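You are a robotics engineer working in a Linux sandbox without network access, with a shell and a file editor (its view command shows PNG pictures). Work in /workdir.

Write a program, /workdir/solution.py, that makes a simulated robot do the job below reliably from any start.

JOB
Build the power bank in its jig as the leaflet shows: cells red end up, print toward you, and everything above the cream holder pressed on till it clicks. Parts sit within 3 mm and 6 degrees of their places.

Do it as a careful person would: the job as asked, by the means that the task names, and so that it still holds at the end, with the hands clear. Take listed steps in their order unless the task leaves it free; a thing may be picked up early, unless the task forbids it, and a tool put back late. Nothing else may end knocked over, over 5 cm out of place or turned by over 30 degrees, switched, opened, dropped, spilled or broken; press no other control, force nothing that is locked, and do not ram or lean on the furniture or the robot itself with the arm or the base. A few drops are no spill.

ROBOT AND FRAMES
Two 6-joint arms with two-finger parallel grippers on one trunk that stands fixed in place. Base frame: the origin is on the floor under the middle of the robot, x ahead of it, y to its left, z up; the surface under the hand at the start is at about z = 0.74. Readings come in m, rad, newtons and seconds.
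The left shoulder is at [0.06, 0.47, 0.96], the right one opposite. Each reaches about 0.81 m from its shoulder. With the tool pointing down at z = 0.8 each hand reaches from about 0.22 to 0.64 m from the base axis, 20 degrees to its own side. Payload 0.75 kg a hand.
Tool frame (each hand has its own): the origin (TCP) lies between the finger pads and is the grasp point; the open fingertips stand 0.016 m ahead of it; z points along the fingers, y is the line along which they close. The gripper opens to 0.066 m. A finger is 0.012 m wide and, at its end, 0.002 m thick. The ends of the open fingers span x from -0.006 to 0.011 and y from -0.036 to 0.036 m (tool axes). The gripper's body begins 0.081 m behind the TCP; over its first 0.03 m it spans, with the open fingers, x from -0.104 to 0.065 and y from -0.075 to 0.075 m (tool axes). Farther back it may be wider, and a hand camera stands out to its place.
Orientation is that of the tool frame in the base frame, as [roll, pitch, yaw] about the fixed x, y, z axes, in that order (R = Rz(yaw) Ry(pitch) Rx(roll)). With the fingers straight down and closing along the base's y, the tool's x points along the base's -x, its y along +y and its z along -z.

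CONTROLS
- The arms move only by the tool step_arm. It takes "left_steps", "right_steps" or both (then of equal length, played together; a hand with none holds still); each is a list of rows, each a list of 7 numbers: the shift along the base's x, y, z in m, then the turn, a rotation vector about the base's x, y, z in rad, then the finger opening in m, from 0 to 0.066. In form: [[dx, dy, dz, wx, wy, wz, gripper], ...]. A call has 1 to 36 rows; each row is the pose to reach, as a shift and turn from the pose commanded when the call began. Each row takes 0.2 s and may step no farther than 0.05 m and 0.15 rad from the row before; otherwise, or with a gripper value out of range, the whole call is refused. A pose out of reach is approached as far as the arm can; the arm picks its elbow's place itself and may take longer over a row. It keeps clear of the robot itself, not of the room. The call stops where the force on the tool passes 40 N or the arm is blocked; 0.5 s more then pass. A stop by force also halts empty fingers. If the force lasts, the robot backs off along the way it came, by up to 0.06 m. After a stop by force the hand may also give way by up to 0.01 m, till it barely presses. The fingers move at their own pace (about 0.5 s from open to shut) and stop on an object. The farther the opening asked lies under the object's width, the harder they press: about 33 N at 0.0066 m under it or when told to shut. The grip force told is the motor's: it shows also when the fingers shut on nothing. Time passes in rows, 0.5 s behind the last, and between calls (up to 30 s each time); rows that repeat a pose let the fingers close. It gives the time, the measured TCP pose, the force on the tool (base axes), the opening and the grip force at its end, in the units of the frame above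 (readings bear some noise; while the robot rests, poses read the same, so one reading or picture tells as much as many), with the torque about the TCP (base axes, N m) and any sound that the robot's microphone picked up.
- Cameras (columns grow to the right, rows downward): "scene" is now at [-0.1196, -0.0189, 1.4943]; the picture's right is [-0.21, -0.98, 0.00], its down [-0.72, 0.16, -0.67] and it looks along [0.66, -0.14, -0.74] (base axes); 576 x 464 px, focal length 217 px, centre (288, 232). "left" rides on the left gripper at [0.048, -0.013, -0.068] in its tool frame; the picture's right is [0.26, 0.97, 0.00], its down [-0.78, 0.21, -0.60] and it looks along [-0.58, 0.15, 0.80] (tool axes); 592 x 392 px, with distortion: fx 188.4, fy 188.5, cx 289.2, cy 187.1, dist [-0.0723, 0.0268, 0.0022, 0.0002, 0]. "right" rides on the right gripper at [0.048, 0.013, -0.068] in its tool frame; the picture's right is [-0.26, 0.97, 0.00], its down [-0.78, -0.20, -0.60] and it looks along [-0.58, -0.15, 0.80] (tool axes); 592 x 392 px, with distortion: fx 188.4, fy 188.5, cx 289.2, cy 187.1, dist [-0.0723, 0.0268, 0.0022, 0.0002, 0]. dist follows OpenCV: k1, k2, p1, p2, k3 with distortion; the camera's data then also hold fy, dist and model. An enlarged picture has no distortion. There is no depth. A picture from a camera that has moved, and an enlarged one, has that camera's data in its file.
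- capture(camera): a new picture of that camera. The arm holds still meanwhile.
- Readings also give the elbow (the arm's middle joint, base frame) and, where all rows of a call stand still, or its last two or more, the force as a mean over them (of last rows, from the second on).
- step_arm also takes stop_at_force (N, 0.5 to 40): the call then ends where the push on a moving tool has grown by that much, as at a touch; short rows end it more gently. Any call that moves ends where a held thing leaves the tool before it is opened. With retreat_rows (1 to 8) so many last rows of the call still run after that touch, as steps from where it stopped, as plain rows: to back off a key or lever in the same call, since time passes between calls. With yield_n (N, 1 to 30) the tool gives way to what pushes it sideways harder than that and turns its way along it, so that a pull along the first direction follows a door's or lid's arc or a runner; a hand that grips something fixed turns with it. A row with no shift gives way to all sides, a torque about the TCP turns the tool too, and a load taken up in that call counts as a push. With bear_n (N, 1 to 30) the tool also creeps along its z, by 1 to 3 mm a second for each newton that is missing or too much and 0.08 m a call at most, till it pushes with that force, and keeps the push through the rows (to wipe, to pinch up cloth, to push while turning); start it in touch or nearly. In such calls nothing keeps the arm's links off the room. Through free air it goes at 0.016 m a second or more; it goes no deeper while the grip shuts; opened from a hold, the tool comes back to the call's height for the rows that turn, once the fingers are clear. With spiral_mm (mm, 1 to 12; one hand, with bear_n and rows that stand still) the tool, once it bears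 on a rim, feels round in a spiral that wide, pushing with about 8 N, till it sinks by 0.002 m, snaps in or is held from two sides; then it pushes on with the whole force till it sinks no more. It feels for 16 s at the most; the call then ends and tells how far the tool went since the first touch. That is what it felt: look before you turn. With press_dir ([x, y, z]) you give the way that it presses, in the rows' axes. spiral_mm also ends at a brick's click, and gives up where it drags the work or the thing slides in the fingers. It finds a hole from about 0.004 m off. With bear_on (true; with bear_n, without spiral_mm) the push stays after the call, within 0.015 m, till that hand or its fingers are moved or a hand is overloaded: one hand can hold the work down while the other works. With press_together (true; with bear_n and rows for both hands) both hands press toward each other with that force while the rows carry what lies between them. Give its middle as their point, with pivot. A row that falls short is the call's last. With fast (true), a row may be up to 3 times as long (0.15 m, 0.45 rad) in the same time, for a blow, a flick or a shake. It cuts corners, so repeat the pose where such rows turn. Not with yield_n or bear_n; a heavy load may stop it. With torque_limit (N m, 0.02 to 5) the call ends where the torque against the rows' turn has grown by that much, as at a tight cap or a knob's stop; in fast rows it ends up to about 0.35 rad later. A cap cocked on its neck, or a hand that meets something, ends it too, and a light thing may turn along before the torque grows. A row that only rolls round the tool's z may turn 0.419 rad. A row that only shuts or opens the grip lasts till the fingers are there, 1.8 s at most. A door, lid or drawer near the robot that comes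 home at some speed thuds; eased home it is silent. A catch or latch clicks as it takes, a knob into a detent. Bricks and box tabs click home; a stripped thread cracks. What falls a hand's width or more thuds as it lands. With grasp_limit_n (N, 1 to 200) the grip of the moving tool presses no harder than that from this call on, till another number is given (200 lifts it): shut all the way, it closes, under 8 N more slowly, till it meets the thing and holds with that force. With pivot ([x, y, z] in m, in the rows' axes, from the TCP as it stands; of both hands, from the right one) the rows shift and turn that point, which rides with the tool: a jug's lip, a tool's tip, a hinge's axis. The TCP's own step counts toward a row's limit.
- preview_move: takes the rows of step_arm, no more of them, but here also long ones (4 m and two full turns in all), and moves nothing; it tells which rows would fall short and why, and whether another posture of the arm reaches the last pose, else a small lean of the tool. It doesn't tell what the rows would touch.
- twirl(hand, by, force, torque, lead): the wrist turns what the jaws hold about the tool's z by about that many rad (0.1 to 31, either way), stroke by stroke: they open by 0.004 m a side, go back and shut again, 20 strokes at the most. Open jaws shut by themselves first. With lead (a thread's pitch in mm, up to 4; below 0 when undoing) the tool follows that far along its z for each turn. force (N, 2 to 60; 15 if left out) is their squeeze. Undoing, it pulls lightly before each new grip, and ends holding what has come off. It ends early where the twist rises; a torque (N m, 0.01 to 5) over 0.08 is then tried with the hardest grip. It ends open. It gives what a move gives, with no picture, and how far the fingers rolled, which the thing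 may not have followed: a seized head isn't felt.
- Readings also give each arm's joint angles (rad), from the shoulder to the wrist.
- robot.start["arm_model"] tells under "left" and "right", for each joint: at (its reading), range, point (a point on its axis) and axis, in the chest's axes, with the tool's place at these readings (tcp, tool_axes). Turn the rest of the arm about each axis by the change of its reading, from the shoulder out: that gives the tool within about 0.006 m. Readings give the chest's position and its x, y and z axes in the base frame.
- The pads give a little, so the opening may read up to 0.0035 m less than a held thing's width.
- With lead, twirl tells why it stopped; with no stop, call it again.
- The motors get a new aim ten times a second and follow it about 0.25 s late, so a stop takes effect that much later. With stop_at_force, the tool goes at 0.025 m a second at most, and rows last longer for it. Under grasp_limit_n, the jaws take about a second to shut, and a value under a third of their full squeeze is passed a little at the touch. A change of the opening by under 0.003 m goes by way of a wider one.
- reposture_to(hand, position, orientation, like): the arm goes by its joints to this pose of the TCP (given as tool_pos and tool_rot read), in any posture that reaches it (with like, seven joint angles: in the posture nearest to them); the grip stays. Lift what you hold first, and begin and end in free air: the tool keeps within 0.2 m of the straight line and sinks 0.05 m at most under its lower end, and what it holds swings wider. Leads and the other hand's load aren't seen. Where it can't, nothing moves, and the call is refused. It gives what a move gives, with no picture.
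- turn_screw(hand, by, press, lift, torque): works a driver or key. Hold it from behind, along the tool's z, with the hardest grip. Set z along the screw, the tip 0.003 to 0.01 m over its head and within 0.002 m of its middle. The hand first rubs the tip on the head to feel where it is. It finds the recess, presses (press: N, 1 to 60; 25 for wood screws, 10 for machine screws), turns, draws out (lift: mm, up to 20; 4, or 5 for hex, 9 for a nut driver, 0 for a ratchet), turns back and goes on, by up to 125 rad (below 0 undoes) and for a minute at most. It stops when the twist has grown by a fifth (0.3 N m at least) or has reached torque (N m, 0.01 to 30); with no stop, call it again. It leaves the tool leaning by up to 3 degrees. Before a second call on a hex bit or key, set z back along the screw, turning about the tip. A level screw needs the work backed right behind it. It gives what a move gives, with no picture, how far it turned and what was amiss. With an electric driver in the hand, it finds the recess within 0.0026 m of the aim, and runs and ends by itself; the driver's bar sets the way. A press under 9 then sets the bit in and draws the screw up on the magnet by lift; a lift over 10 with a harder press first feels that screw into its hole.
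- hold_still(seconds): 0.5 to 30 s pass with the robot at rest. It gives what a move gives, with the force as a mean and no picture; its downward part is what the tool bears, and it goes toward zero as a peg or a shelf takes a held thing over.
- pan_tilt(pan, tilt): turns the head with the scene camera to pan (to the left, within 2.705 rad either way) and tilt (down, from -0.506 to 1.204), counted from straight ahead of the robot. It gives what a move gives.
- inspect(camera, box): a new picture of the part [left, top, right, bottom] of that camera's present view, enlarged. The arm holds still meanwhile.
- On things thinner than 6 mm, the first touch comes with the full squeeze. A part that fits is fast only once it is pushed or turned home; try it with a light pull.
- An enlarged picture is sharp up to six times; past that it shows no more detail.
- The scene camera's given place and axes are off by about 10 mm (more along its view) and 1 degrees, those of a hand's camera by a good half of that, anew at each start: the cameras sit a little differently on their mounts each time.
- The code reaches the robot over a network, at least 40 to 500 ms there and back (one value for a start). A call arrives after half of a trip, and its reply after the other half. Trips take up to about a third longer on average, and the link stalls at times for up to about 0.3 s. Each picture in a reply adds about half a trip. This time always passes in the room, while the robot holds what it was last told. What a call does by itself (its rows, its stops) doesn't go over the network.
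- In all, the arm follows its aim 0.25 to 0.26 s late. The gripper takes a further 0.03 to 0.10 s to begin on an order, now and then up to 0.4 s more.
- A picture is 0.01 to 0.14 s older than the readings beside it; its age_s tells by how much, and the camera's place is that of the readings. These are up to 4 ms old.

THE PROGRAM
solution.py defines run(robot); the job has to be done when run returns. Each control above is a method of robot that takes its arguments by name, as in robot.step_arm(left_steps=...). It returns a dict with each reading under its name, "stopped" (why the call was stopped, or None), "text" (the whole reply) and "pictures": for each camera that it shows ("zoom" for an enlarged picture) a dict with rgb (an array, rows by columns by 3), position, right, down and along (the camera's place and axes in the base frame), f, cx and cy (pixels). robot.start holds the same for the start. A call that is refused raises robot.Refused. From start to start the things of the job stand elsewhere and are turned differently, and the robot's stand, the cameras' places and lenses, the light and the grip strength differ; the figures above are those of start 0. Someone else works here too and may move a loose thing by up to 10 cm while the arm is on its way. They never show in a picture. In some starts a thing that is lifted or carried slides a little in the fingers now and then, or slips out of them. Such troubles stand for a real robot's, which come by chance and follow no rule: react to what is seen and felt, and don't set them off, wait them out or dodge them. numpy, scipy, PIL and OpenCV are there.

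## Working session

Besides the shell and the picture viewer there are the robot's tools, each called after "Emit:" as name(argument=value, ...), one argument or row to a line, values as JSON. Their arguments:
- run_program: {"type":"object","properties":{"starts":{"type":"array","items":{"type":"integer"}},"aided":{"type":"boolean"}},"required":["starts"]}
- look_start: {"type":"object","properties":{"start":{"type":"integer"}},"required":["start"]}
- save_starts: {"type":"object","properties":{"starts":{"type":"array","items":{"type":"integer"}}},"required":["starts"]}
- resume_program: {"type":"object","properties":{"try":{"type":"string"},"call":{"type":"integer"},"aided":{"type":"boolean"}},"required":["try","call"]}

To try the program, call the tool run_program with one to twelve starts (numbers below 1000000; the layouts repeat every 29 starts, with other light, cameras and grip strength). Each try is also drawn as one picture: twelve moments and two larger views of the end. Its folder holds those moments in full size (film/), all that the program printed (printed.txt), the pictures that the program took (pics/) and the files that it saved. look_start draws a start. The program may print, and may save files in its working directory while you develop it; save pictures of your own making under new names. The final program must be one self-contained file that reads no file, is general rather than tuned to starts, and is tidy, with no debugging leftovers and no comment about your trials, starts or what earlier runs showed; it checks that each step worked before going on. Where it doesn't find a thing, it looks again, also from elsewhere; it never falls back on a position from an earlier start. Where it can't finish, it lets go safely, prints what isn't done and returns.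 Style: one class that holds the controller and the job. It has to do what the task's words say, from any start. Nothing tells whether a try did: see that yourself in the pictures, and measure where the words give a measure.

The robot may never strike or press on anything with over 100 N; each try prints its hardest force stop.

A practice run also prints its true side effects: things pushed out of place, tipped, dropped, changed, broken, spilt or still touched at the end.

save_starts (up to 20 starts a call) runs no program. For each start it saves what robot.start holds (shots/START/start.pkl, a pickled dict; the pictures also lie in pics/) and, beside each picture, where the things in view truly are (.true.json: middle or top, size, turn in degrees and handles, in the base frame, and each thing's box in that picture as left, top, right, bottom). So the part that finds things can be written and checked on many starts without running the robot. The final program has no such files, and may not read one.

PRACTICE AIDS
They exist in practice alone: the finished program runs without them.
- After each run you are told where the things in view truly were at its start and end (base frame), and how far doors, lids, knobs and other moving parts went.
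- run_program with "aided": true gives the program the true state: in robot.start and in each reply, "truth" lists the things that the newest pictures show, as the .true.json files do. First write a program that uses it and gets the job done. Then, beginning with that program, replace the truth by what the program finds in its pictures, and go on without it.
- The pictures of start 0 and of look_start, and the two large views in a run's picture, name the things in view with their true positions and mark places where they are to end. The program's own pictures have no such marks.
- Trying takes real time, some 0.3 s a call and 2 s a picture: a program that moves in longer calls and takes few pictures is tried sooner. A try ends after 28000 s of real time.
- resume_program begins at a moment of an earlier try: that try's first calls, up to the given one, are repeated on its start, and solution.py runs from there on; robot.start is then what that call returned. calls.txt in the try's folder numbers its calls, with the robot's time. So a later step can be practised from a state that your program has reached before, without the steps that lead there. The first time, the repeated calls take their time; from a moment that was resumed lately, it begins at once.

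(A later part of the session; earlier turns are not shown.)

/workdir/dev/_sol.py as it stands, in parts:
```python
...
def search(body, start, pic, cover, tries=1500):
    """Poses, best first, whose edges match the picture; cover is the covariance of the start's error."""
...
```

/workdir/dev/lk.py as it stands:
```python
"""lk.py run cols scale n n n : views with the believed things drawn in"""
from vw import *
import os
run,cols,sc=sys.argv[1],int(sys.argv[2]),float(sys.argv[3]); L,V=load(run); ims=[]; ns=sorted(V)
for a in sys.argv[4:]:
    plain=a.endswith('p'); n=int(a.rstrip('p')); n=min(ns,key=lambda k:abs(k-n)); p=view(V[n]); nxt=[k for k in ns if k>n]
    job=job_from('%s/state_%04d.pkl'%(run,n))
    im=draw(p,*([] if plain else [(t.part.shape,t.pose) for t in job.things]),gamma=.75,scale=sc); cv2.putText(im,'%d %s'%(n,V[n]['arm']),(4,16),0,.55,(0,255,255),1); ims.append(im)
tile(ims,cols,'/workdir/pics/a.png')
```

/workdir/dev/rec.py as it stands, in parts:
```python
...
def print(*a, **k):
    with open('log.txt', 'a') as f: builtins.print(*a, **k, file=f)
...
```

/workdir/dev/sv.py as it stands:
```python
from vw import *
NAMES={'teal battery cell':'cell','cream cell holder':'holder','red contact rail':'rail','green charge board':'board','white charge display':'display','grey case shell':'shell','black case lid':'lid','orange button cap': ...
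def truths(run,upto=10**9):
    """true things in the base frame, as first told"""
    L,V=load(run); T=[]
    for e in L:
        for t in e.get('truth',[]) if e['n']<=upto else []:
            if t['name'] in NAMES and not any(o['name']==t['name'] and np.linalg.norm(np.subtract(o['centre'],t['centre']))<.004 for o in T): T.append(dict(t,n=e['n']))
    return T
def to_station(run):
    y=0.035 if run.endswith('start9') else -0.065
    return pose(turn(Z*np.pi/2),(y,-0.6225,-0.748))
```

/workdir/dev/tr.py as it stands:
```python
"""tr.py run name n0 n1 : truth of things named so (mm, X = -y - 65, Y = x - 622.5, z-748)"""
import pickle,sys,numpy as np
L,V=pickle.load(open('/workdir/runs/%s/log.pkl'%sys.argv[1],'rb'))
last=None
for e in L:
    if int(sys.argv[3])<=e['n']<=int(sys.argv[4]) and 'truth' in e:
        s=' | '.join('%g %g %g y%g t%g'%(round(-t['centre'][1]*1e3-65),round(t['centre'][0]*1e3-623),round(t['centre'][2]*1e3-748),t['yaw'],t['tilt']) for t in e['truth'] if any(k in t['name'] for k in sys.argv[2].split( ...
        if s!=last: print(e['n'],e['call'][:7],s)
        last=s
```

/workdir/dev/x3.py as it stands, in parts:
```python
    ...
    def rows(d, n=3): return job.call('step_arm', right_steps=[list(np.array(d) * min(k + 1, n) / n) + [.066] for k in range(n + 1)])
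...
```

```bash
cd /workdir/dev; cat ideal.py; cat rec.py; cat hand0.py | head -40; sed -n 1,60p vw.py
```

```text
"""ideal.py [-v] starts... : the planner on surveyed layouts with a perfect robot"""
from sv import *
import _sol, time, traceback, os, builtins
VERB='-v' in sys.argv
if not VERB: _sol.print=lambda *a,**k:None
def layout(s):
    runs=[r for r in ('029_start%d'%s,'028_start%d'%s) if os.path.exists('/workdir/runs/'+r)]
    job=job_from(runs[0]+'/final.pkl'); S=to_station(runs[0])
    if s==3: job.things=[t for t in job.things if np.linalg.norm(t.pose[:2,3]-[.312,-.087])>.02]+[mk(PLUG,257,112,-8,20)]
    if s==11: job.things.append(mk(PLUG,205,-115,0,40))
    for t in job.things:
        if t.part is CELL and t.pose[2,2]<-.9: t.pose=pose(at=np.r_[t.pose[:2,3],0])
    for o in truths(runs[0]):
        part=KIND[NAMES[o['name']]]; c=carry(S,np.array(o['centre']))
        if not any(t.part is part and np.linalg.norm(carry(t.pose,part.middle)-c)<.02 for t in job.things):
            R=turn(Z*(o['yaw']+90)*DEG)@turn(X*o['tilt']*DEG); job.things.append(Record(part=part,pose=pose(R,c-R@part.middle),mishaps=0,seated=False,faced=True))
    for t in job.things:
        t.faced=True
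        if t.part is SHELL and t.pose[2,2]>.999: t.pose=shifted(t.pose,Z*((ground(carry(t.pose,t.part.points))-carry(t.pose,t.part.points)[:,2]).max()))
    return job
def mk(part,x,y,z,yaw): return Record(part=part,pose=pose(turn(Z*yaw*DEG),np.array([x,y,z])*MM),mishaps=0,seated=False,faced=True)
_sol.locate=lambda body,start,pic,cover,tries=0: Record(pose=start,seems=start,match=1.0,seen=99,cover=cover)
class Bot:
    n=0
    class Refused(Exception): pass
class Ideal(PowerBankBuilder):
    def lead(self,arm,joints,ways): return np.zeros(6)
    def trace(self,*a): pass
    def moved(self,arm,j):
        self.robot.n+=1; arm.joints=arm.aim=np.array(j)
        if arm.held:
            arm.held.pose=self.tool(arm)@inverse(arm.grasp)
        return {'stopped':None,arm.name+'_force':0}
    def play(self,arm,aims,width=None):
        if width is not None: arm.width=width; arm.opening=max(width,self.pending if width==0 else 0)
        return self.moved(arm,aims[-1])
    def swing(self,arm,joints,splits=2): self.moved(arm,joints)
    def look(self,arm,points=None):
        self.robot.n+=1; return Record(hands=[],pose=EYE,blockers=None)
    def face(self,*a): pass
    def survey(self,part):
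        for a in self.arms: self.park(a)
        self.robot.n+=3; return []
    def examine(self,thing,scene): self.robot.n+=4
    def grasp(self,arm,thing,pick,*a):
        self.pending=pick.width; self.acts.append(('T' if self.other(arm).held else 'P')+arm.name[0]+('' if thing.part is self.now else '('+thing.part.name+')')+('%.0f'%pick.cost if pick.cost>12 else '')+('~%.0f'%(np.linalg.norm(offset(pick.aim,pick.grasp)[3:])/DEG) if not np.allclose(pick.aim,pick.grasp) else ''))
        try: return super().grasp(arm,thing,pick,*a)
        finally: self.pending=0
    def set_down(self,arm,goal,*a):
        self.acts.append('R'+('' if arm.held.part is self.now else '('+arm.held.part.name+')')); return super().set_down(arm,goal,*a)
    def insert(self,arm,goal,seat):
        c=self.seat_costs(arm,arm.held.part,seat,arm.grasp[None],np.array([arm.grip_width]),self.obstacles())[1].min()
        self.acts.append('I%.0f'%c); thing=arm.held; super().insert(arm,goal,seat); thing.pose=seat
    def rake(self,thing,stroke):
        self.acts.append('RAKE%s%.0f'%(stroke.arm.name[0],stroke.cost)); super().rake(thing,stroke)
        a,b=carry(stroke.first,PAD),carry(stroke.last,PAD); c=carry(thing.pose,thing.part.middle); d=(b-a)*(1-.015/np.linalg.norm(b-a)); h=a+.015*unit(b-a)
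        if thing.part.size[0]>.05 and np.linalg.norm((h-c)[:2])>.015:
            tail=c-unit((h-c)*[1,1,0])*.03; ang=np.arctan2(*(h+d-tail)[1::-1])-np.arctan2(*(h-tail)[1::-1]); R=turn(Z*ang)
            thing.pose=shifted(pose(R,h-R@h),d)@thing.pose
        else: thing.pose=shifted(thing.pose,d)
        self.things.append(thing)
    def press(self,*a):
        self.owed=0; super().press(*a)
    def register(self,arm,thing,seat): return self.look(arm)
    def inspect_seat(self,*a): self.robot.n+=1; return 0
def evaluate(s,only=None):
    job=layout(s); job.__class__=Ideal; job.robot=Bot(); job.owed=0; job.popped=0; job.built=[]; job.press_tilt=55*DEG; job.nearer=job.arms[int(job.midline>0)]; [setattr(a,'declined',np.zeros((0,6))) for a in job.arms]; job.last_seen={}; job.faults=[]; job.pending=0; out=[]; t0=time.time()
    for part,seat in job.steps():
        job.acts=[]; job.now=part; job.owed=int(part.clicks)
        if only and part.name not in only: ok=False
        else:
            if VERB: print('==',part.name)
            n=len(out); 
            for _ in range(3):
                try: job.mount(part,seat); ok=True; break
                except Snag as e:
                    ok=False
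                    if 'drawn' not in str(e): job.acts.append('!!%s!!'%e); break
            out.append(part.name[:2]+':'+''.join(a+',' for a in job.acts)[:-1])
        if not ok:
            t=next((a.held for a in job.arms if a.held),None) or min(job.loose(part),key=lambda t:-t.pose[0,3])
            for a in job.arms: a.held=None; job.moved(a,PARKED); a.base=a.home
            t.pose=seat; t.seated=True
    print(s,'calls',job.robot.n,'cpu %.0f'%(time.time()-t0),' '.join(out),flush=True)
if __name__=='__main__':
    only=[a for a in sys.argv[1:] if a in KIND]
    for s in [int(a) for a in sys.argv[1:] if a.isdigit()] or range(19): evaluate(s,only)
# ---- development recorder (never part of the final file)
import pickle, time, traceback, os, copy
np.set_printoptions(linewidth=220, suppress=True, precision=3)
import builtins
LOG = []
def print(*a, **k):
    with open('log.txt', 'a') as f: builtins.print(*a, **k, file=f)
def tell(*a):
    print(*a); builtins.print(*a)
KIND = {p.name: p for p in PARTS}
class Recorder:
    def __init__(s, robot):
        s.r = robot; s.start = robot.start; s.Refused = robot.Refused; s.log = []; s.n = 0; s.npic = 0; s.job = None; s.t0 = time.time(); s.views = []
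    def __getattr__(s, name):
        def f(**kw):
            try: r = getattr(s.r, name)(**kw)
            except s.Refused as e:
                s.log.append(dict(call=name, kw=kw, n=s.n, refused=str(e))); print('REFUSED', name, str(e)[:40 if name == 'reposture_to' else 200]); raise
            s.n += 1
            e = {k: v for k, v in r.items() if k != 'pictures'}; e.update(call=name, kw=kw, n=s.n); s.log.append(e); s.last = r
            for k in r:
                if 'sound' in k or 'heard' in k: print('  SOUND', s.n, k, r[k])
            if r.get('stopped'): print('  STOPPED', s.n, r['stopped'])
            return r
        return f
def save_view(job, pic, arm):
    n = job.robot.n
    cv2.imwrite('v%04d.png' % n, pic.rgb[..., ::-1])
    job.robot.views.append(dict(n=n, f=pic.f, centre=pic.centre, pose=pic.pose.copy(), blockers=pic.blockers, arm=arm.name if arm else None,
        tools={a.name: job.tool(a) for a in job.arms}, openings={a.name: a.opening for a in job.arms}))
    pic.n = n
def checkpoint(job, name=None):
    state = {k: v for k, v in job.__dict__.items() if k != 'robot'}
    for t in job.things: t.part = t.part.name
    pickle.dump(state, open('state_%04d.pkl' % job.robot.n, 'wb'))
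    for t in job.things: t.part = KIND[t.part]
    if name != 'quiet': print('checkpoint', job.robot.n, name or '', 'real %.0f s' % (time.time() - job.robot.t0))
def restore(job, path):
    job.__dict__.update(pickle.load(open(path, 'rb'))); job.robot.n = int(path[-8:-4])
    for t in job.things: t.part = KIND[t.part]
    job.note(job.robot.start)
class Dev(PowerBankBuilder):
    def trace(self, tag, found, before, frame=None, at=None):
        after = frame if found is None else found.pose
        step = offset(before, after)
        if at is not None:
            step[:3] = carry(after, at) - at
        if found is None:
            step[:3] = carry(after, PAD) - carry(before, PAD)
        elif frame is not None:
            step = (step.reshape(2, 3) @ frame[:3, :3]).ravel()
        print("   %d %s" % (self.robot.n, tag), "" if found is None else "%.2f/%d" % (found.match, found.seen), (step[:3] * 1e3).round(1), (step[3:] * 1e3).round(),
              "" if found is None else "sd %s %s" % ((np.sqrt(np.diag(found.cover))[:3] * 1e3).round(1), (np.sqrt(np.diag(found.cover))[3:] * 1e3).round()))
    def look(self, arm, points=None):
        pic = super().look(arm, points); save_view(self, pic, arm); checkpoint(self, 'quiet'); return pic
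def develop(robot, f, cls=None):
    R = Recorder(robot); job = (cls or Dev)(R)
    try: f(job)
    except Exception as e: tell('EXC', repr(e)[:300], ' <- '.join('%s:%d' % (fr.name, fr.lineno) for fr in traceback.extract_tb(e.__traceback__)[::-1][:8]))
    finally: pickle.dump((R.log, R.views), open('log.pkl', 'wb')); tell('calls', R.n, 'pics', len(R.views), 'real %.0f s' % (time.time() - R.t0), 'cpu %.0f' % time.process_time())
def tl(az, tilt, roll=0):
    """tool rotation: z tilted from straight down toward azimuth az (station frame); roll 0 = camera on the inner side"""
    return turn(Z * az * DEG) @ turn(Y * (180 - tilt) * DEG) @ turn(Z * roll * DEG)
def at_pad(rot, p): return pose(rot, np.array(p) * MM - rot @ PAD)
def goto(job, arm, T):
    S = job.postures(arm, T); S = S[leeway(S) > 0.02]
    if not len(S): raise Snag('no ik %s' % T[:3, 3])
    job.swing(arm, S[np.abs(S - arm.joints).sum(1).argmin()])
def miss(job, arm, T): return ((carry(job.tool(arm), PAD) - carry(T, PAD)) * 1e3).round(2), (offset(T, job.tool(arm))[3:] * 1e3).round(0)
def new_thing(part, m): return Record(part=part, pose=m, mishaps=0, seated=False)
def rough0(job):
    def at(part, x, y, z, yaw, rest=UPRIGHT):
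        m = pose(turn(Z * np.pi / 2), (-0.065, -0.6225, -0.748)) @ pose(turn(Z * yaw * DEG), (x, y, z)) @ rest
        return new_thing(part, m @ pose(at=-part.middle))
    T = [at(CELL, *c, 0) for c in ((.448,.295,.7805),(.448,.243,.7805),(.448,.191,.7805),(.374,.163,.7725),(.546,.315,.7805),(.513,.243,.7805),(.513,.191,.7805),(.513,.139,.7805))]
    T += [at(HOLDER,.653,.305,.762,123), at(RAIL,.599,.088,.7605,-146), at(RAIL,.41,.046,.754,97,ON_FRONT), at(BOARD,.5,.022,.7605,-90), at(DISPLAY,.501,-.138,.756,88),
          at(SHELL,.594,-.244,.792,44), at(LID,.376,-.318,.755,83), at(BUTTON,.453,-.2,.755,0), at(PLUG,.575,-.335,.758,0), at(PLUG,.535,.07,.758,0), at(PLUG,.33,-.17,.7445,0,ON_FRONT)]
    return T
from sol import *
import pickle
from tile import tile
np.set_printoptions(linewidth=220,suppress=True,precision=2)
KIND={p.name:p for p in PARTS}
def load(run):
    L,V=pickle.load(open('/workdir/runs/%s/log.pkl'%run,'rb')); return L,{v['n']:dict(v,run=run) for v in V}
def view(v):
    rgb=cv2.imread('/workdir/runs/%s/v%04d.png'%(v['run'],v['n']))[...,::-1]; m=v['pose']
    p=picture(dict(rgb=rgb,f=v['f'],cx=v['centre'][0],cy=v['centre'][1],right=m[:3,0],down=m[:3,1],along=m[:3,2],position=m[:3,3])); p.blockers=v['blockers']; return p
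def draw(pic,*bodies,gamma=1.0,scale=1):
    im=(255*(pic.rgb[...,::-1]/255.)**gamma).astype(np.uint8); im=cv2.resize(im,None,fx=scale,fy=scale,interpolation=cv2.INTER_CUBIC)
    cols=[(0,255,255),(255,0,255),(0,255,0),(255,255,0),(0,128,255)]
    for k,(b,m) in enumerate(bodies):
        o=outline(b,m,pic)
        for p,n in zip(o.pixels,o.normals):
            t=np.array([n[1],-n[0]])*1.5; p=(p+.5)*scale-.5
            cv2.line(im,tuple(((p-t)*16).astype(int)),tuple(((p+t)*16).astype(int)),cols[k%5],1,cv2.LINE_AA,4)
    return im
def job_from(path):
    job=PowerBankBuilder.__new__(PowerBankBuilder); job.__dict__.update(pickle.load(open('/workdir/runs/'+path,'rb')))
    for t in job.things: t.part=KIND[t.part]
    return job
def full_view(run,V,n):
    """a stored picture as look() gave it, and the job at that time"""
    job=job_from('%s/state_%04d.pkl'%(run,n)); p=view(V[n]); arm=next((a for a in job.arms if a.name==V[n]['arm']),None)
    p.hands=[b for a in job.arms for b in job.arm_solids(a)[:1 if a is arm else 3]]; p.name=V[n]['arm'] or 'scene'; p.n=n
    return p,job
```

```bash
cd /workdir; awk '/^== rail \[ 0. 22/,0' runs/036_start17/log.txt | cut -c1-150 | head -24; awk '/^== rail \[ 0. 22/,0' runs/036_start11/log.txt | cut -c1-150 | head -30; cd dev; ./py tr.py 036_start17 rail 0 640 | head -4;  ./py tr.py 036_start11 rail 0 700 | awk 'NR<3 || /^6[2-9]/'
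```

```text
== rail [ 0. 22. 57.] call 584 real 1099 owed 0
   examined rail 1.41 [   0.9    2.8   -5.2  189.1 -357.6  -13.6] tilt 69
  chart [ 7.4 10.4]
  pick inf
Snag: there is no way to take the rail.
   examined rail 1.20 [   1.4    2.3   -1.7   64.1 -165.4   -8.5] tilt 59
  chart [ 7.4 10.4]
  pick inf
Snag: there is no way to take the rail.
   examined rail 1.42 [ -1.3  -2.3   1.6 -64.2 182.9   7.6] tilt 70
  chart [ 7.4 10.4]
  pick inf
Snag: there is no way to take the rail.
   examined rail 1.38 [  1.   -0.7  -0.5  84.3 -21.9  31.4] tilt 67
  chart [ 7.4 10.4]
  pick inf
Snag: there is no way to take the rail.
   examined rail 1.31 [  0.7   2.4  -2.   63.9 -55.8  10.5] tilt 62
  chart [ 7.4 10.4]
  pick inf
Snag: there is no way to take the rail.
   examined rail 1.41 [  -2.3    2.5   -1.1 -112.9   65.6  -31.2] tilt 69
  chart [ 7.4 10.4]
  pick inf
== rail [ 0. 22. 57.] call 615 real 1089 owed 0
   examined rail 1.61 [ -1.    1.5  -0.6 -14.2  21.1  16.9] tilt 92
  chart [11.8 14.8]
  pick 47.9 left [ 1.428  1.584 16.61 ] 0.0088
   625 far 0.81/130 [ 1.5 -0.8  1.6] [-6.  3.  3.] sd [0.6 0.5 0.4] [10.  4.  5.]
   627 near 0.78/106 [-0.   0.1 -0.1] [-1. -1. -1.] sd [0.4 0.3 0.3] [8. 3. 4.]
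   629 at  [-1.2  0.5  0.4] [0. 8. 1.] 
   opening 0.0 for 8.8
Snag: the fingers missed the rail.
   gone rail -0.46
     left red 0.17 [-207.  108.   10.] 0.86 rail
   doubt rail 0.86 [-211.   93.   -1.] rail 0.87
   examined rail 1.09 [   0.1   -1.6   -3.1 -243.7   -5.8   -2.8] tilt 63
  chart [11.8 14.8]
  pick inf
Snag: there is no way to take the rail.
   examined rail 1.20 [  -0.5   -2.    -2.9 -196.8   11.9    9.3] tilt 52
  chart [11.8 14.8]
  pick inf
Snag: there is no way to take the rail.
   examined rail 1.24 [ -0.2   0.2  -0.6 -20.3  -0.6   0.2] tilt 51
  chart [11.8 14.8]
  pick inf
Snag: there is no way to take the rail.
   examined rail 1.23 [ -0.3  -0.1  -0.3 -15.5 -16.1  -0.9] tilt 50
  chart [11.8 14.8]
  pick inf
Snag: there is no way to take the rail.
   examined rail 1.14 [-0.4 -0.1 -0.1 -6.2  5.2  2.6] tilt 49
  chart [11.8 14.8]
1 repostu -246 -256 2 y122 t0 | -133 33 6 y31 t90
547 step_ar -246 -255 3 y122 t0 | -133 33 6 y31 t90
548 step_ar -246 -256 44 y121 t0 | -133 33 6 y31 t90
549 inspect -246 -257 44 y121 t0 | -133 33 6 y31 t90
1 repostu -190 -40 12 y-90 t0 | -207 78 6 y-106 t90
575 step_ar -190 -39 12 y-90 t0 | -207 78 6 y-106 t90
630 step_ar 0 -22 68 y-90 t0 | -207 81 6 y-84 t81
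631 step_ar 0 -22 68 y-90 t0 | -207 80 6 y-84 t85
632 step_ar 0 -22 68 y-90 t0 | -212 117 -1 y-90 t54
```

```bash
cd /workdir; cat > dev/sm.py <<'E'
"""sm.py run [parts] : one line per step of each start"""
import re,glob,sys
run=sys.argv[1]; parts=sys.argv[2].split(',') if len(sys.argv)>2 else None; only=sys.argv[3].split(',') if len(sys.argv)>3 else None
for f in sorted(glob.glob('/workdir/runs/%s_start*/log.txt'%run),key=lambda f:int(f.split('start')[1].split('/')[0])):
    k=f.split('start')[1].split('/')[0]; rows=[]
    if only and k not in only: continue
    for l in open(f):
        l=l.rstrip()
        if l.startswith('== '): rows.append([l.split()[1],'@'+(re.search(r'call (\d+)',l) or [0,''])[1]]); continue
        if not rows: continue
        o=rows[-1]; nums=lambda s:[float(x) for x in s.split()]
        if m:=re.match(r'  pick (\S+)( \w)?',l): o.append('P'+m[1]+(m[2] or '').strip())
        elif m:=re.match(r'  move \w+ (\w+) (\S+)',l): o.append(m[1]+(m[2] if m[1]=='seat' else ''))
        elif m:=re.match(r'   peck \d+ \[.*?\] (\S+) \[.*?\] \[(.*?)\]',l): o.append('k%.0f'%nums(m[2])[2]+('!' if float(m[1])>2.5 else ''))
        elif m:=re.match(r'   (sunk|jab \d+) \[(.*?)\]',l): o.append(m[1][0]+'%.1f'%nums(m[2])[2])
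        elif m:=re.match(r'   seated (\S+) \[(.*?)\]',l): o.append('S%.1f'%nums(m[2])[2]+('?' if float(m[1])<.5 else ''))
        elif m:=re.match(r'   press (\w+)',l): o.append('p:'+m[1][:2])
        elif m:=re.match(r'  SOUND \d+ heard (.*)',l): o.append('<%s>'%m[1].replace(' ',''))
        elif l.startswith('Snag'): o.append('[%s]'%l[6:-1].replace('the ',''))
        elif l.startswith('  STOPPED'): o.append('STOP')
        elif m:=re.match(r'  (blocker|shove) (.*)',l): o.append('{%s %s}'%(m[1],m[2][:30]))
    for o in rows:
        if not parts or o[0] in parts: print(k,' '.join(o)[:int(sys.argv[4]) if len(sys.argv)>4 else 420])
E
dev/py dev/sm.py 036 holder,rail,board,display,shell; awk '/^== cell \[ 39. -22/,/^== holder/' runs/036_start15/log.txt | grep -A12 -m1 "peck" | cut -c1-160
```

```text
   peck 452 [0. 0.] 0.8 [-2.3  0.3 22.7] [-0.1  0.6  9.4] [-21. -15.   5.] [10.2, 8.1, -3.5]
   sunk [1.2 0.5 2.4] [ 8. -5.  7.] [1.8, 1.9, 5.4]
   456 stack right 0.72/152 [-0.1  0.4 -1.3] [2. 5. 0.] sd [0.2 0.2 0.4] [2. 3. 3.]
   456   thing 0.92/70 [-25.   -0.3   1.5] [13.  5.  1.] sd [0.5 0.5 1.1] [ 7.  8. 69.]
   seated 0.92 [-25.   -0.3   2.7  12.7   5.1   1. ]
   460 stack left 0.73/171 [-1.5 -0.2 -0. ] [1. 2. 2.] sd [0.4 0.1 0.3] [2. 2. 1.]
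   460   thing 0.93/57 [-0.   0.6 -2.1] [ -6. -38.   3.] sd [0.6 0.2 0.4] [ 4.  7. 29.]
   seated 0.93 [-25.    0.3   0.6   6.4 -32.5   3.8]
Snag: the cell is not in its seat.
  chart [2.9 5.9]
  pick 4.5 right [-1.061  1.061 54.402] 0.0185
   472 far 0.86/61 [-1.1  1.1  1.1] [14. 44.  4.] sd [0.7 1.3 0.8] [11.  6. 39.]
   474 near 0.83/60 [-0.4  0.5 -0.2] [8. 4. 0.] sd [0.6 0.9 0.5] [ 8.  5. 38.]
python3.13: can't open file '/workdir/dev/dev/sm.py': [Errno 2] No such file or directory
```

```bash
cd /workdir; python3 dev/sm.py 036 holder,rail,board,display,shell; cd dev; ./py tr.py 036_start15 cell 445 461 | cut -c1-260; ./py lk.py 036_start15 2 1.0 456 460
```

```text
1 holder @438 P8.9l rest P4.8r seat3.4 k10! s9.2 S0.4
1 rail @488 P8.0l pass seat2.6 <snap> k1 S0.0
1 rail @528 P18.7r pass pass seat8.7 k1 s1.4 S3.0 p:ra [way leads out of reach] P12.3r seat9.8 k3 s2.8 S1.4 p:ra <snap> S0.1
1 board @642 P8.6r pass pass seat0.8 k2 s1.2 S1.3 p:bo <snap> S0.4
1 display @718 P44.0r {blocker shell 44.0 -> 13.8, 0.1} P13.8r seat12.4 k2 s2.7 S1.5 p:di <snap> S0.7
1 shell @771 P4.8r rest P1.7r seat1.6 k51 s29.2 k7 s-0.4 S0.3 p:sh <snap> S-1.2
4 holder @513 P8.3l rest P4.7r seat3.2 k10! s10.1 S0.1
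4 rail @560 P21.5l pass seat2.6 <snap> k1 S0.3
4 rail @607 P19.3r pass pass seat9.1 k5 k2! s2.4 S1.8 p:ra <snap> S0.5
4 board @699 P8.5r pass pass seat0.8 k2 s1.3 S1.2 p:bo <snap> S0.2
4 display @789 P13.4r seat12.6 k2 S2.0 p:di <snap> S0.2
4 shell @833 P1.8r seat2.6 k57! <pop,pop> s52.4 <pop> k50! k48! STOP [right arm was stopped] P1.8r seat1.4 k51 s29.5 k7! s-1.1 S-0.6 p:sh p:sh <snap> p:di p:bo <snap> p:ra p:ra p:ra <snap> p:ra
6 holder @466 P8.7l rest P4.9r seat3.4 k11 k10 s10.1 S0.2
6 rail @525 P12.1r pass pass seat2.4 <snap> k1! S0.4
6 rail @596 P34.5r pass pass seat11.0 k1! s1.3 S1.1 p:ra <snap> S0.5
6 board @685 P8.8r pass pass seat0.9 k2 <snap> s0.2 S0.3
6 display @759 P14.0r seat17.3 <snap> k1 S0.4
6 shell @794 P2.3r seat2.0 k51 s31.0 k13 s1.6 S0.5 p:sh S0.4 p:sh S0.3 p:sh S0.2 p:sh S0.2 p:sh S0.2 p:sh S0.3 p:sh <snap>
11 holder @516 P9.0l rest P5.2r seat3.8 k6 S0.2
11 rail @561 P9.6l pass seat3.0 k1 s1.0 S1.7 p:ra <snap> S0.3
11 rail @615 P47.9l [fingers missed rail] Pinf [there is no way to take rail] Pinf [there is no way to take rail] Pinf [there is no way to take rail] Pinf [there is no way to take rail] Pinf [there is no way to take rail]
12 holder @431 P8.9l rest P5.1r seat3.5 k5 S-0.1
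12 rail @477 P7.4l pass seat2.4 k2 s1.6 S1.7 p:ra <snap> S0.2
12 rail @546 P15.7l pass seat10.8 k3 s3.0 S1.7 p:ra <snap> S0.4
12 board @606 P9.1r seat1.3 k2 s1.0 S1.3 p:bo <snap> S0.3
12 display @655 P20.4r pass pass rest STOP [display slipped out of fingers] P16.5l pass pass pass seat14.7 <snap> k0 S0.6
12 shell @789 P1.9r seat1.2 k50 s30.0 k7 s0.3 S1.3 p:sh <snap> S-0.5
13 holder @440 P8.8l rest P5.0r seat3.5 k6 S0.1
13 rail @487 P11.3r pass pass seat2.3 <snap> k1 S0.4
13 rail @547 P25.6l pass seat10.6 k2 s2.0 S1.7 p:ra <snap> S0.3
13 board @610 P12.1l rest P8.8r pass pass seat1.0 k2 <snap> s-0.1 S0.3
13 display @696 P16.8r seat14.3 k2 s1.7 S1.4 p:di <snap> S0.4
13 shell @738 P1.9r seat1.7 k49! s26.4 k9 s-1.3 S0.3 p:sh <snap> S-0.7
14 holder @453 P10.5l rest P6.7r seat1.5 k5 S-0.3
14 rail @507 P8.5l pass seat3.5 <snap> k2 STOP [right arm was stopped] P5.0r <pop> seat3.3 <snap> k1 S0.7
14 rail @575 P17.8l pass seat14.1 k2! s2.6 S1.5 p:ra <snap> S0.3
14 board @644 P9.2r pass pass seat1.3 k3 s2.2 S1.4 p:bo <snap> S0.4
14 display @720 P21.3r pass pass rest P11.5r rest P11.5r seat7.2 k2 S1.7 p:di <snap> S0.4
14 shell @830 P2.0r seat2.0 k51! s30.6 k10 s1.7 S0.3 p:sh <snap> S-0.7
15 holder @567 P8.8l rest P5.1r seat3.6 k7 S0.1
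15 rail @623 P6.0r seat5.0 <snap> k0 S0.3
15 rail @653 P21.8l pass seat11.3 k2 s2.3 S1.3 p:ra <snap> S0.3
15 board @717 P9.1r pass pass seat1.2 k7 k7 k7 k2 s1.8 S1.3 p:bo <snap> S0.1
15 display @815 P19.2r pass pass seat9.5 <snap> k1 S0.5
15 shell @880 P5.2r rest P2.0r seat1.9 k53 s31.9 k6 s-0.4 S0.3 p:sh S0.1 p:sh <snap> S-0.9
16 holder @447 P8.8l rest P5.0r seat3.5 k13 k5 S0.1
16 rail @505 P8.3l pass seat2.6 <snap> k3 S0.6
16 rail @551 P16.4l pass seat13.3 k3 s2.5 S1.7 p:ra <snap> S0.6
16 board @610 P9.0r pass pass seat1.0 k2 s1.8 S1.5 p:bo <snap> S0.2
16 display @696 P11.9r seat12.7 k2! S2.1 p:di S1.8 p:di <snap> S0.5
16 shell @767 P2.7r seat2.5 k44! s25.4 k8 s-0.1 S0.8 p:sh <snap> S-0.8
17 holder @478 P8.3l rest P4.8r seat3.3 k11 k6 S0.2
17 rail @532 P6.3l pass seat2.6 k2 s1.8 S0.9 p:ra <snap> S0.4
17 rail @584 Pinf [there is no way to take rail] Pinf [there is no way to take rail] Pinf [there is no way to take rail] Pinf [there is no way to take rail] Pinf [there is no way to take rail] Pinf [there is no way to take rail]
18 holder @416 P8.7l rest P4.8r seat3.3 k4 S0.1
18 rail @464 P11.2r pass pass seat1.9 k1 <snap> s0.2 S0.1
18 rail @527 P18.9l pass seat8.0 k3 s2.3 S1.2 p:ra <snap> S0.3
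18 board @589 P8.6r pass pass seat0.9 k2 s1.3 S1.4 p:bo <snap> S0.1
18 display @671 P19.5l rest P13.6r seat5.4 k1 S1.0 p:di <snap> S0.2
18 shell @736 P5.7r rest P2.0r seat1.8 k53 s29.9 k17 k17 k17 k9 s0.3 S0.6 p:sh <snap> S-0.6
445 repostu 39 23 36 y-17 t0 | -14 23 36 y-8 t0 | 13 23 36 y25 t0 | -39 23 36 y129 t0 | -14 -21 36 y74 t0 | -39 -21 36 y-169 t0 | -8 -320 137 y123 t127 | 12 -21 36 y-95 t0 | -335 -15 15 y-90 t0
446 repostu 39 23 36 y-17 t0 | -14 23 36 y-8 t0 | 13 23 36 y25 t0 | -39 23 36 y129 t0 | -14 -21 36 y74 t0 | -39 -21 36 y-169 t0 | -34 -89 178 y77 t151 | 12 -21 36 y-95 t0 | -335 -15 15 y-90 t0
447 repostu 39 23 36 y-17 t0 | -14 23 36 y-8 t0 | 13 23 36 y25 t0 | -39 23 36 y129 t0 | -14 -21 36 y74 t0 | -39 -21 36 y-169 t0 | 38 -19 120 y26 t174 | 12 -21 36 y-95 t0 | -335 -15 15 y-90 t0
448 step_ar 39 23 36 y-17 t0 | -14 23 36 y-8 t0 | 13 23 36 y25 t0 | -39 23 36 y129 t0 | -14 -21 36 y74 t0 | -39 -21 36 y-169 t0 | 37 -19 64 y26 t174 | 12 -21 36 y-95 t0 | -335 -15 15 y-90 t0
450 step_ar 39 23 36 y-17 t0 | -14 23 36 y-8 t0 | 13 23 36 y25 t0 | -39 23 36 y129 t0 | -14 -21 36 y74 t0 | -39 -21 36 y-169 t0 | 39 -21 56 y25 t173 | 12 -21 36 y-95 t0 | -335 -15 15 y-90 t0
451 step_ar 39 23 36 y-17 t0 | -14 23 36 y-8 t0 | 13 23 36 y25 t0 | -39 23 36 y129 t0 | -14 -21 36 y74 t0 | -39 -21 36 y-169 t0 | 38 -20 57 y25 t173 | 12 -21 36 y-95 t0 | -335 -15 15 y-90 t0
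452 step_ar 39 23 36 y-17 t0 | -14 23 36 y-8 t0 | 13 23 36 y25 t0 | -39 23 36 y129 t0 | -14 -21 36 y74 t0 | -39 -21 36 y-169 t0 | 38 -20 44 y26 t177 | 12 -21 36 y-95 t0 | -335 -15 15 y-90 t0
453 step_ar 39 23 36 y-17 t0 | -14 23 36 y-8 t0 | 13 23 36 y25 t0 | -39 23 36 y129 t0 | -14 -21 36 y74 t0 | -39 -21 36 y-169 t0 | 38 -20 37 y26 t178 | 12 -21 36 y-95 t0 | -335 -15 15 y-90 t0
454 step_ar 39 23 36 y-17 t0 | -14 23 36 y-8 t0 | 13 23 36 y25 t0 | -39 23 36 y129 t0 | -14 -21 36 y74 t0 | -39 -21 36 y-169 t0 | 39 -21 36 y26 t180 | 13 -21 37 y-97 t0 | -335 -15 15 y-90 t0
455 step_ar 39 23 36 y-17 t0 | -14 23 36 y-8 t0 | 13 23 36 y25 t0 | -39 23 36 y129 t0 | -14 -21 36 y74 t0 | -39 -21 36 y-169 t0 | 39 -21 36 y26 t180 | 13 -21 36 y-97 t0 | -335 -15 15 y-90 t0
```

View /workdir/pics/a.png

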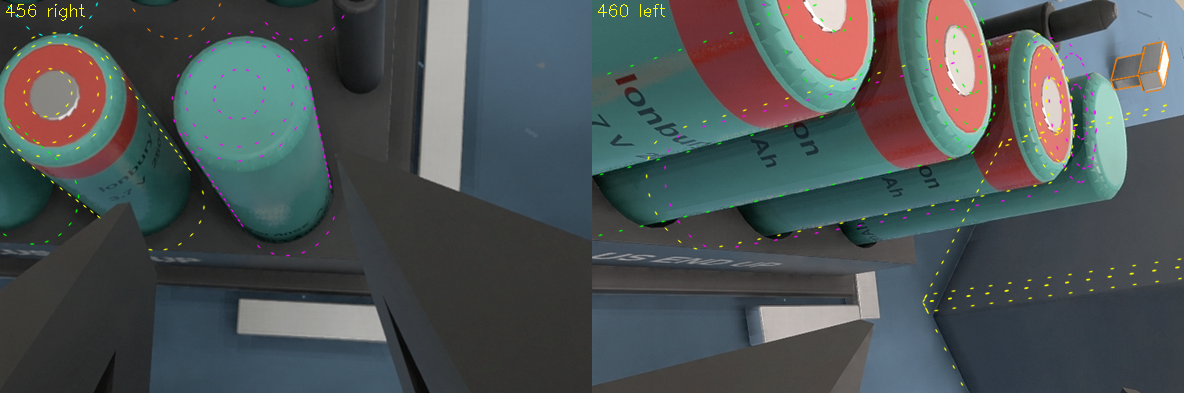

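```bash
cd /workdir; for k in 1 6 12 13 14 15 16 18; do echo "--- $k"; awk '/^== shell/,/^== lid/' runs/036_start$k/log.txt | grep "seated\|SOUND\|press\| F \|alight" | sed -e 's/  */ /g' -e 's/^ F \([0-9.]*\) \[ *[-0-9.]* *[-0-9.]* *\([-0-9.]*\) *\].*/F\1:\2/' -e 's/ SOUND \([0-9]*\) heard/<\1>/' -e 's/ alight [0-9]* [0-9.]* \[[^]]*\]/a/' -e 's/ seated [0-9.]* /S/' -e 's/ press shell/\n  P/' | tr '\n' ' ' | cut -c1-1300; echo; done; grep -h contrast runs/036_start*/log.txt | awk '{print $2}' | sort -n | tr '\n' ' '; grep -h blues runs/036_start*/log.txt | tr '\n' ' '
```

```text
--- 1
S[ 0.2 0.1 0.3 2.9 1.9 -11.4]    P [ -0. -37. 92.] tilt 25 roll 0 a [ 0. -1.3 0.5] <841> snap F2.0:-0.3 S[-0.1 0.3 -1.2 -4.5 -1.6 -8.2] 

--- 6
S[-0.2 -0.3 0.5 0.6 3.7 10.4]    P [ 0. -37. 92.] tilt 57 roll 0 a [-0.3 1. 1.3] F2.0:-0.9 F4.0:-3. F6.0:-3.3 F8.0:-3.4 F10.0:-3.5 F12.0:-3.5 S[ 0.2 -0. 0.4 -3.2 -4.4 10.3]    P [-1. 37. 92.] tilt 57 roll 0 a [ 0.4 -0.9 -1.5] F2.0:-3.4 F4.0:-10.7 F6.0:-11.1 F8.0:-11.9 F10.0:-12.1 F12.0:-12.2 S[-0.1 0.2 0.3 -9.3 3.1 4.7]    P [ 0. -35. 92.] tilt 57 roll 0 a [-1.1 0.3 1. ] F2.3:-1.7 F4.6:-2.1 F6.9:-3.4 F9.2:-3.6 F11.5:-3.7 F13.8:-3.9 S[-0.1 -0. 0.2 -7.3 -0.9 0.2]    P [-0. 37. 92.] tilt 57 roll 0 a [-1.3 1.3 1.7] F2.3:-1.2 F4.6:-9.6 F6.9:-15.8 F9.2:-15.9 F11.5:-16.1 F13.8:-16.2 S[ -0. 0.2 0.2 -10. 1.8 4.2]    P [ 0. -35. 92.] tilt 57 roll 0 a [-0.1 0.4 -0.4] F3.0:-1. F6.0:-1.7 F9.0:-1.8 F12.0:-2. F15.0:-2.2 F18.0:-2.6 S[-0.2 -0.1 0.2 -8.1 0.4 10.7]    P [-1. 37. 92.] tilt 57 roll 0 a [ 0.3 0.5 -0.9] F3.0:-5.7 F6.0:-12. F9.0:-12.9 F12.0:-13.4 F15.0:-13.3 F18.0:-13.4 S[-0.2 0.2 0.3 -9.9 2. 2.8]    P [ 0. -36. 92.] tilt 57 roll 0 a [-0.8 0.4 2.1] F2.0:-1.1 F4.0:-1.4 F6.0:-1.6 F8.0:-1.6 F10.0:-1.8 <962> snap F12.0:-40.6 

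--- 12
S[ 0.8 0.4 1.3 -0.9 -4.3 12.9]    P [ 1. -36. 93.] tilt 33 roll 0 a [-0.3 -0.3 0.7] <836> snap F2.0:-0.9 S[ 0.2 -0. -0.5 -2.9 -6. 11. ] 

--- 13
S[ 0.1 0.1 0.3 2.4 2.5 -4.7]    P [ 0. -37. 92.] tilt 25 roll 0 <782> snap a [-1.1 0.8 0.7] S[-0. 0.2 -0.7 -2.4 -3.1 -8.6] 

--- 14
S[0.2 0.4 0.3 3.8 1.3 3.3]    P [ 0. -36. 92.] tilt 33 roll 0 a [ 0.1 -1.3 1.4] F2.0:0. <876> snap F4.0:-0.4 S[-0.1 0.2 -0.7 -3.1 -1.1 6.7] 

--- 15
S[0.1 0.1 0.3 3.1 1.2 0.3]    P [ 0. -37. 92.] tilt 57 roll 0 a [-0.4 0.6 2. ] F2.0:-2.1 F4.0:-2.5 F6.0:-3. F8.0:-3.1 F10.0:-3. F12.0:-3.1 S[ -0.3 -0. 0.1 -10.9 4.4 24.4]    P [-1. 37. 91.] tilt 49 roll 0 a [-1.2 1.1 1.6] F2.0:-0.3 F4.0:-0.7 F6.0:-0.7 F8.0:-0.6 <985> snap F10.0:-0.6 S[ 0.2 0.1 -0.9 0.1 -5.5 1.6] 

--- 16
S[ 0.1 -0.2 0.8 -0. 1.4 11.1]    P [ 1. -37. 92.] tilt 25 roll 0 a [-1.1 0.7 0.6] F2.0:-0.2 <821> snap F4.0:-0.8 S[-0.2 0.2 -0.8 -4.1 -1. -4. ] 

--- 18
S[-0.2 -0.1 0.6 0.5 -1.7 12.7]    P [ 0. -37. 92.] tilt 25 roll 0 a [0. 0.9 1.1] F2.0:-0.5 <832> snap F4.0:-1.3 S[ 0.2 0.3 -0.6 -0.2 -5.9 8.5] 

0.008 0.009 0.009 0.010 0.010 0.011 0.011 0.012 0.012 0.013 0.014 0.014 0.017 0.026 0.031 0.075 0.169 0.645 0.751 0.765    blues [0.83 0.01]    blues [ 0.1  -0.07]    blues []    blues []    blues []    blues []    blues [ 0.27 -0.34]    blues []    blues []    blues []    blues [-0.28  0.67]    blues [ 0.59 -0.09]    blues [0.74 0.04]    blues [ 0.77 -0.01]    blues [ 0.64 -0.12]    blues [ 0.81 -0.08]    blues [ 0.65 -0.06]    blues [ 0.64 -0.05] 
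```

```bash
cd /workdir; awk '/^== cell \[ 39. -22/,/^== holder/' runs/036_start15/log.txt | head -22 | cut -c1-150; cd dev;  ./py tr.py 036_start15 cell 413 436 | awk -F'|' '{print $1,$7}' | cut -c1-12,30-100| head; sed -n 1,127p ../src/d_arm.py | grep -v "^$" | sed -n 1,110p
```

```text
== cell [ 39. -22.   4.] call 413 real 750 owed 0
   examined cell 1.23 [    0.      0.2    63.6 -3129.9  -152.     12.3] tilt 179
  chart [2.9 5.9]
  pick 6.1 left [ 0.732 -2.732 16.828] 0.0185
   423 far 0.87/57 [-0.5  1.3  0.8] [-12.  -5.  -5.] sd [0.1 0.9 0.5] [ 8.  2. 39.]
   425 near 0.83/57 [-0.   0.   0.5] [ 2.  3. -2.] sd [0.1 0.6 0.3] [ 6.  2. 38.]
   427 at  [ 0.8 -0.6  0.2] [-2. -1. -2.] 
   opening 17.6 for 18.5
   430 in hand 0.88/51 [-2.  -0.5  1.3] [-15.  44.   3.] sd [0.1 0.7 0.3] [ 7.  3. 35.]
  move left pass 5.9
   434 in hand 0.87/51 [1.3 0.1 0.5] [ 4. -5. -8.] sd [0.7 0.1 0.6] [28. 14. 23.]
   437 far 0.72/82 [ 1.5 -0.1  2.9] [ 4. 35.  7.] sd [1.  0.1 0.4] [21.  4. 15.]
   439 near 0.77/83 [ 0.8 -0.1  0.5] [1. 5. 3.] sd [0.7 0.1 0.3] [19.  4. 13.]
   440 at  [ 1.1 -0.3 -0.1] [ 3.  6. -1.] 
   opening 17.2 for 18.5
   444 in hand 0.69/66 [ 0.4 -0.   0.4] [5. 3. 1.] sd [0.7 0.2 0.4] [21.  4. 14.]
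  move right seat 3.4
   lowest 0.0 [0.8 1.2 1.2 1.2 1.6 1.6 2.  2.1 2.1]
   449 stack right 0.72/113 [ 0.1 -0.4  0.2] [-10.  -6.  -4.] sd [0.2 0.1 0.4] [3. 3. 2.]
   449   thing 0.56/61 [-0.5  0.1  0.1] [ 9. 12.  2.] sd [0.2 0.2 0.7] [ 5.  5. 14.]
   peck 452 [0. 0.] 0.8 [-2.3  0.3 22.7] [-0.1  0.6  9.4] [-21. -15.   5.] [10.2, 8.1, -3.5]
   sunk [1.2 0.5 2.4] [ 8. -5.  7.] [1.8, 1.9, 5.4]
413 inspect   -251 78 32 y160 t0 
428 step_ar   -250 78 33 y160 t1 
429 step_ar   -250 77 72 y159 t1 
431 repostu   -67 -236 235 y143 t71 
432 repostu   -8 -320 138 y123 t126 
433 step_ar   -8 -320 137 y123 t126 
435 step_ar   -8 -320 138 y123 t126 
436 repostu   -8 -321 138 y123 t126 
# ---------------------------------------------------------------- arms and hands
# Joint angles are kept as the right arm counts them; the left arm's readings are mirrored.
AXES = (Z, Y, Y, Z, Y, Z)
LINKS = np.array([(0, 0, 0), (0.05955, 0, 0.3), (0, 0, 0.3), (0, 0, 0), (0, 0, 0), (0, 0, 0.1997)])
LOWEST = np.array([-3.054, -1.815, 0.197, -3.054, -1.833, -3.054])
HIGHEST = np.array([3.054, 1.222, 3.107, 3.054, 2.199, 3.054])
READ = [0, 1, 3, 4, 5, 6]
STIFFNESS = np.array([43, 265, 227, 10, 37, 10.4])
# How far a joint's aim must lead it, in rad: for the weight that it bears (per N m), and for friction.
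SAG = np.array([0, 3.15, 2.3, 17, 12, 30]) * 1e-3
DRAG = np.array([3.5, 4, 8, 3.5, 2, 4]) * 1e-3
LOADED_DRAG = np.array([0, 1.25, 0, 0, 0, 0]) * 1e-3
WIDEST = 0.066
MOUNT = pose(Rotation.from_matrix([[-0.2557, -0.776, -0.5766], [0.9668, -0.2052, -0.1526], [0, -0.5964, 0.8027]]).as_matrix(), (0.0475, 0.0127, -0.068))
PAD = np.array([2.2, 0, 16]) * MM
TIP_EDGES = np.array([(-2.8, 0, 16), (7.1, 0, 16), (2.2, -2, 16), (2.2, 2, 16)]) * MM
# Sections of a finger (y counts outward from the gap) and of the hand behind it: z, x and y spans.
FINGER = (((16, (-2.8, 7.1), (0, 2)), (-40, (-22.6, 17.8), (5.7, 26.6))),
          ((-40, (-24, 24), (5.7, 29)), (-81, (-32, 33), (5.7, 40))))
PALM = (((-81, (-22, 33), (-75, 75)), (-110, (-22, 33), (-75, 75))),
        ((-85, (-104, -22), (-25, 25)), (-135, (-104, -22), (-25, 25))),
        ((-62, (40, 65), (-26, 26)), (-90, (33, 65), (-26, 26))),
        ((-110, (-38, 38), (-40, 40)), (-230, (-35, 35), (-35, 35))))
def chain(joints):
    """The tool's pose, and each joint's axis and a point on it, in the shoulder's frame."""
    rot, at = np.broadcast_to(np.eye(3), joints.shape[:-1] + (3, 3)), np.zeros(joints.shape[:-1] + (3,))
    axes, points = [], []
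    for angle, axis, link in zip(np.moveaxis(joints, -1, 0), AXES, LINKS):
        axes.append(rot @ axis)
        points.append(at)
        rot = rot @ turn(np.multiply.outer(angle, axis))
        at = at + rot @ link
    return pose(rot, at), np.stack(axes, -2), np.stack(points, -2)
def jacobian(joints, point=(0, 0, 0)):
    """How a point of the tool shifts and turns with each joint."""
    tool, axes, points = chain(joints)
    return np.vstack([np.cross(axes, carry(tool, point) - points).T, axes.T])
def weight_torques(joints):
    tool, axes, points = chain(joints)
    loads = ((2, 0.8, 0.7 * points[2]), (3, 0.75, 0.45 * points[2] + 0.55 * points[3]), (6, 0.7, carry(tool, [-0.012, 0, -0.11])))
    return sum(9.81 * mass * (np.cross(centre - points, -Z) * axes).sum(1) * (np.arange(6) < bearers) for bearers, mass, centre in loads)
def joint_solutions(tool):
    """Both wrist postures that give a tool pose in the shoulder's frame; NaN where it is too far."""
    wrist = tool[..., :3, 3] - LINKS[5, 2] * tool[..., :3, 2]
    upper, fore, kink = np.linalg.norm(LINKS[1]), LINKS[2, 2], np.arctan2(LINKS[1, 0], LINKS[1, 2])
    cosine = (np.square(wrist).sum(-1) - upper ** 2 - fore ** 2) / (2 * upper * fore)
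    bend = np.arccos(np.clip(cosine, -1, 1))
    swing = np.arctan2(wrist[..., 1], wrist[..., 0])
    lean = np.arctan2(np.hypot(wrist[..., 0], wrist[..., 1]), wrist[..., 2]) - np.arctan2(fore * np.sin(bend), upper + fore * np.cos(bend))
    rest = turn(np.multiply.outer(-lean - bend, Y)) @ turn(np.multiply.outer(-swing, Z)) @ tool[..., :3, :3]
    both = [np.stack([swing, lean - kink, bend + kink, np.arctan2(s * rest[..., 1, 2], s * rest[..., 0, 2]),
                      s * np.arccos(np.clip(rest[..., 2, 2], -1, 1)), np.arctan2(s * rest[..., 2, 1], -s * rest[..., 2, 0])], -1) for s in (1, -1)]
    return np.where((cosine < 1)[..., None, None], np.stack(both, -2), np.nan)
def leeway(joints):
    """How far a posture is from the joints' limits and from a straight elbow or wrist; 0.3 is well enough."""
    limits = np.minimum(joints - LOWEST, HIGHEST - joints).min(-1)
    return np.nan_to_num(np.minimum(np.minimum(4 * limits, joints[..., 2] - LOWEST[2]), 2 * np.abs(joints[..., 4]) - 0.1), nan=-1)
def joints_for(tool, counted, shift, angle):
    """The joint angles that agree best with a read tool pose and with the coarser joint readings."""
    weight = np.linalg.inv(spread(shift, angle))
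    rows = jacobian(counted)
    return counted + np.linalg.solve(rows.T @ weight @ rows + np.eye(6) / 0.0007 ** 2, rows.T @ weight @ offset(chain(counted)[0], tool))
def section_solid(sections, side=1, gap=0.0):
    return solid([(x, side * (y + gap), z) for z, xs, ys in sections for x in xs for y in ys], None, 0.5)
def fingers_shape(width):
    """The fingers at an opening, with the edges that the hand's own camera sees."""
    gap, pieces = width / MM / 2, []
    for side in (-1, 1):
        pieces += [section_solid(sections, side, gap) for sections in FINGER]
        back, front, outer = (np.array(ends) * [1, side, 1] + side * gap * Y for ends in (
            [(-2.8, -0.1, 16), (-19.1, 4.45, -30)], [(7.15, 0, 16), (15.75, 4.95, -30)], [(7, 1.95, 16), (16.15, 22.2, -30)]))
        inside, top = unit([0, -side, -0.1]), unit([1, 0, 0.3])
        pieces += [line(*back, inside, unit([-1, 0, 0.25])), line(*front, inside, top),
                   line(*outer, top, unit([0, side, 0.35])), line(back[0], front[0], inside, Z)]
    return shape(pieces)
def skin(sections, first, last):
    """Points on a solid's front and sides, from first to last mm apart, each with the margin it needs."""
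    near, far = (np.array([z, *xs, *ys], float) for z, xs, ys in sections)
    rows, along = [], 0.0
    while along < 1.001:
        z, x0, x1, y0, y1 = near + along * (far - near)
        step = first + along * (last - first)
        xs, ys = np.linspace(x0, x1, count(x1 - x0 + step, step)), np.linspace(y0, y1, count(y1 - y0 + step, step))
        rows += [(x, y, z, min(0.3 * (step - 2.5) + 0.035 * max(-z - 10, 0), 8.3)) for x in xs for y in ys if along == 0 or x in (x0, x1) or y in (y0, y1)]
        along += step / (near[0] - far[0])
    return np.array(rows) * MM
def fingertip_poses(points, way, tilt, roll):
    """Tool poses that lean by tilt toward a bearing, with the shut fingers' lowest edge at the points; and that edge."""
    rot = turn(np.outer(way, Z)) @ turn(np.outer(np.pi - tilt, Y)) @ turn(np.outer(roll, Z))
    tips = TIP_EDGES[(rot[:, 2] @ TIP_EDGES.T).argmin(1)]
    return pose(rot, points - (rot @ tips[..., None])[..., 0]), tips
PALM_SHAPE = shape([section_solid(sections) for sections in PALM])
WRIST_SHAPE = shape(box(130, 130, (-280, -140), None)[-1:])
FOREARM_SHAPE = shape(box(80, 80, (-40, 330), None)[-1:])
FINGER_SKIN = np.vstack([skin(FINGER[0], 2.5, 10), skin(FINGER[1], 16, 20)])
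PALM_SKIN = np.vstack([skin(sections, step, step) for sections, step in zip(PALM, (20, 20, 14, 30))])
SKIN = np.vstack([FINGER_SKIN, FINGER_SKIN * [1, -1, 1, 1], PALM_SKIN])
SWAY = np.repeat([0.5, -0.5, 0], [len(FINGER_SKIN), len(FINGER_SKIN), len(PALM_SKIN)])
def hand_gaps(tools, widths, solids):
    """How far hands at these poses and openings stay from the solids."""
    local = SKIN[:, :3] + np.multiply.outer(np.multiply.outer(widths, SWAY), Y)
    return (distances(carry(tools, local), solids) - SKIN[:, 3]).min(-1)
```

```bash
cd /workdir/dev; ls ../runs/036_start15/v04[12]*.png ../runs/036_start15/v04[34]*.png | xargs -n1 basename | tr '\n' ' '; ./py lk.py 036_start15 3 0.7 420 423p 430p 434p 444p 449p
```

```text
v0413.png v0416.png v0417.png v0418.png v0420.png v0423.png v0425.png v0430.png v0434.png v0437.png v0439.png v0444.png v0449.png 
```

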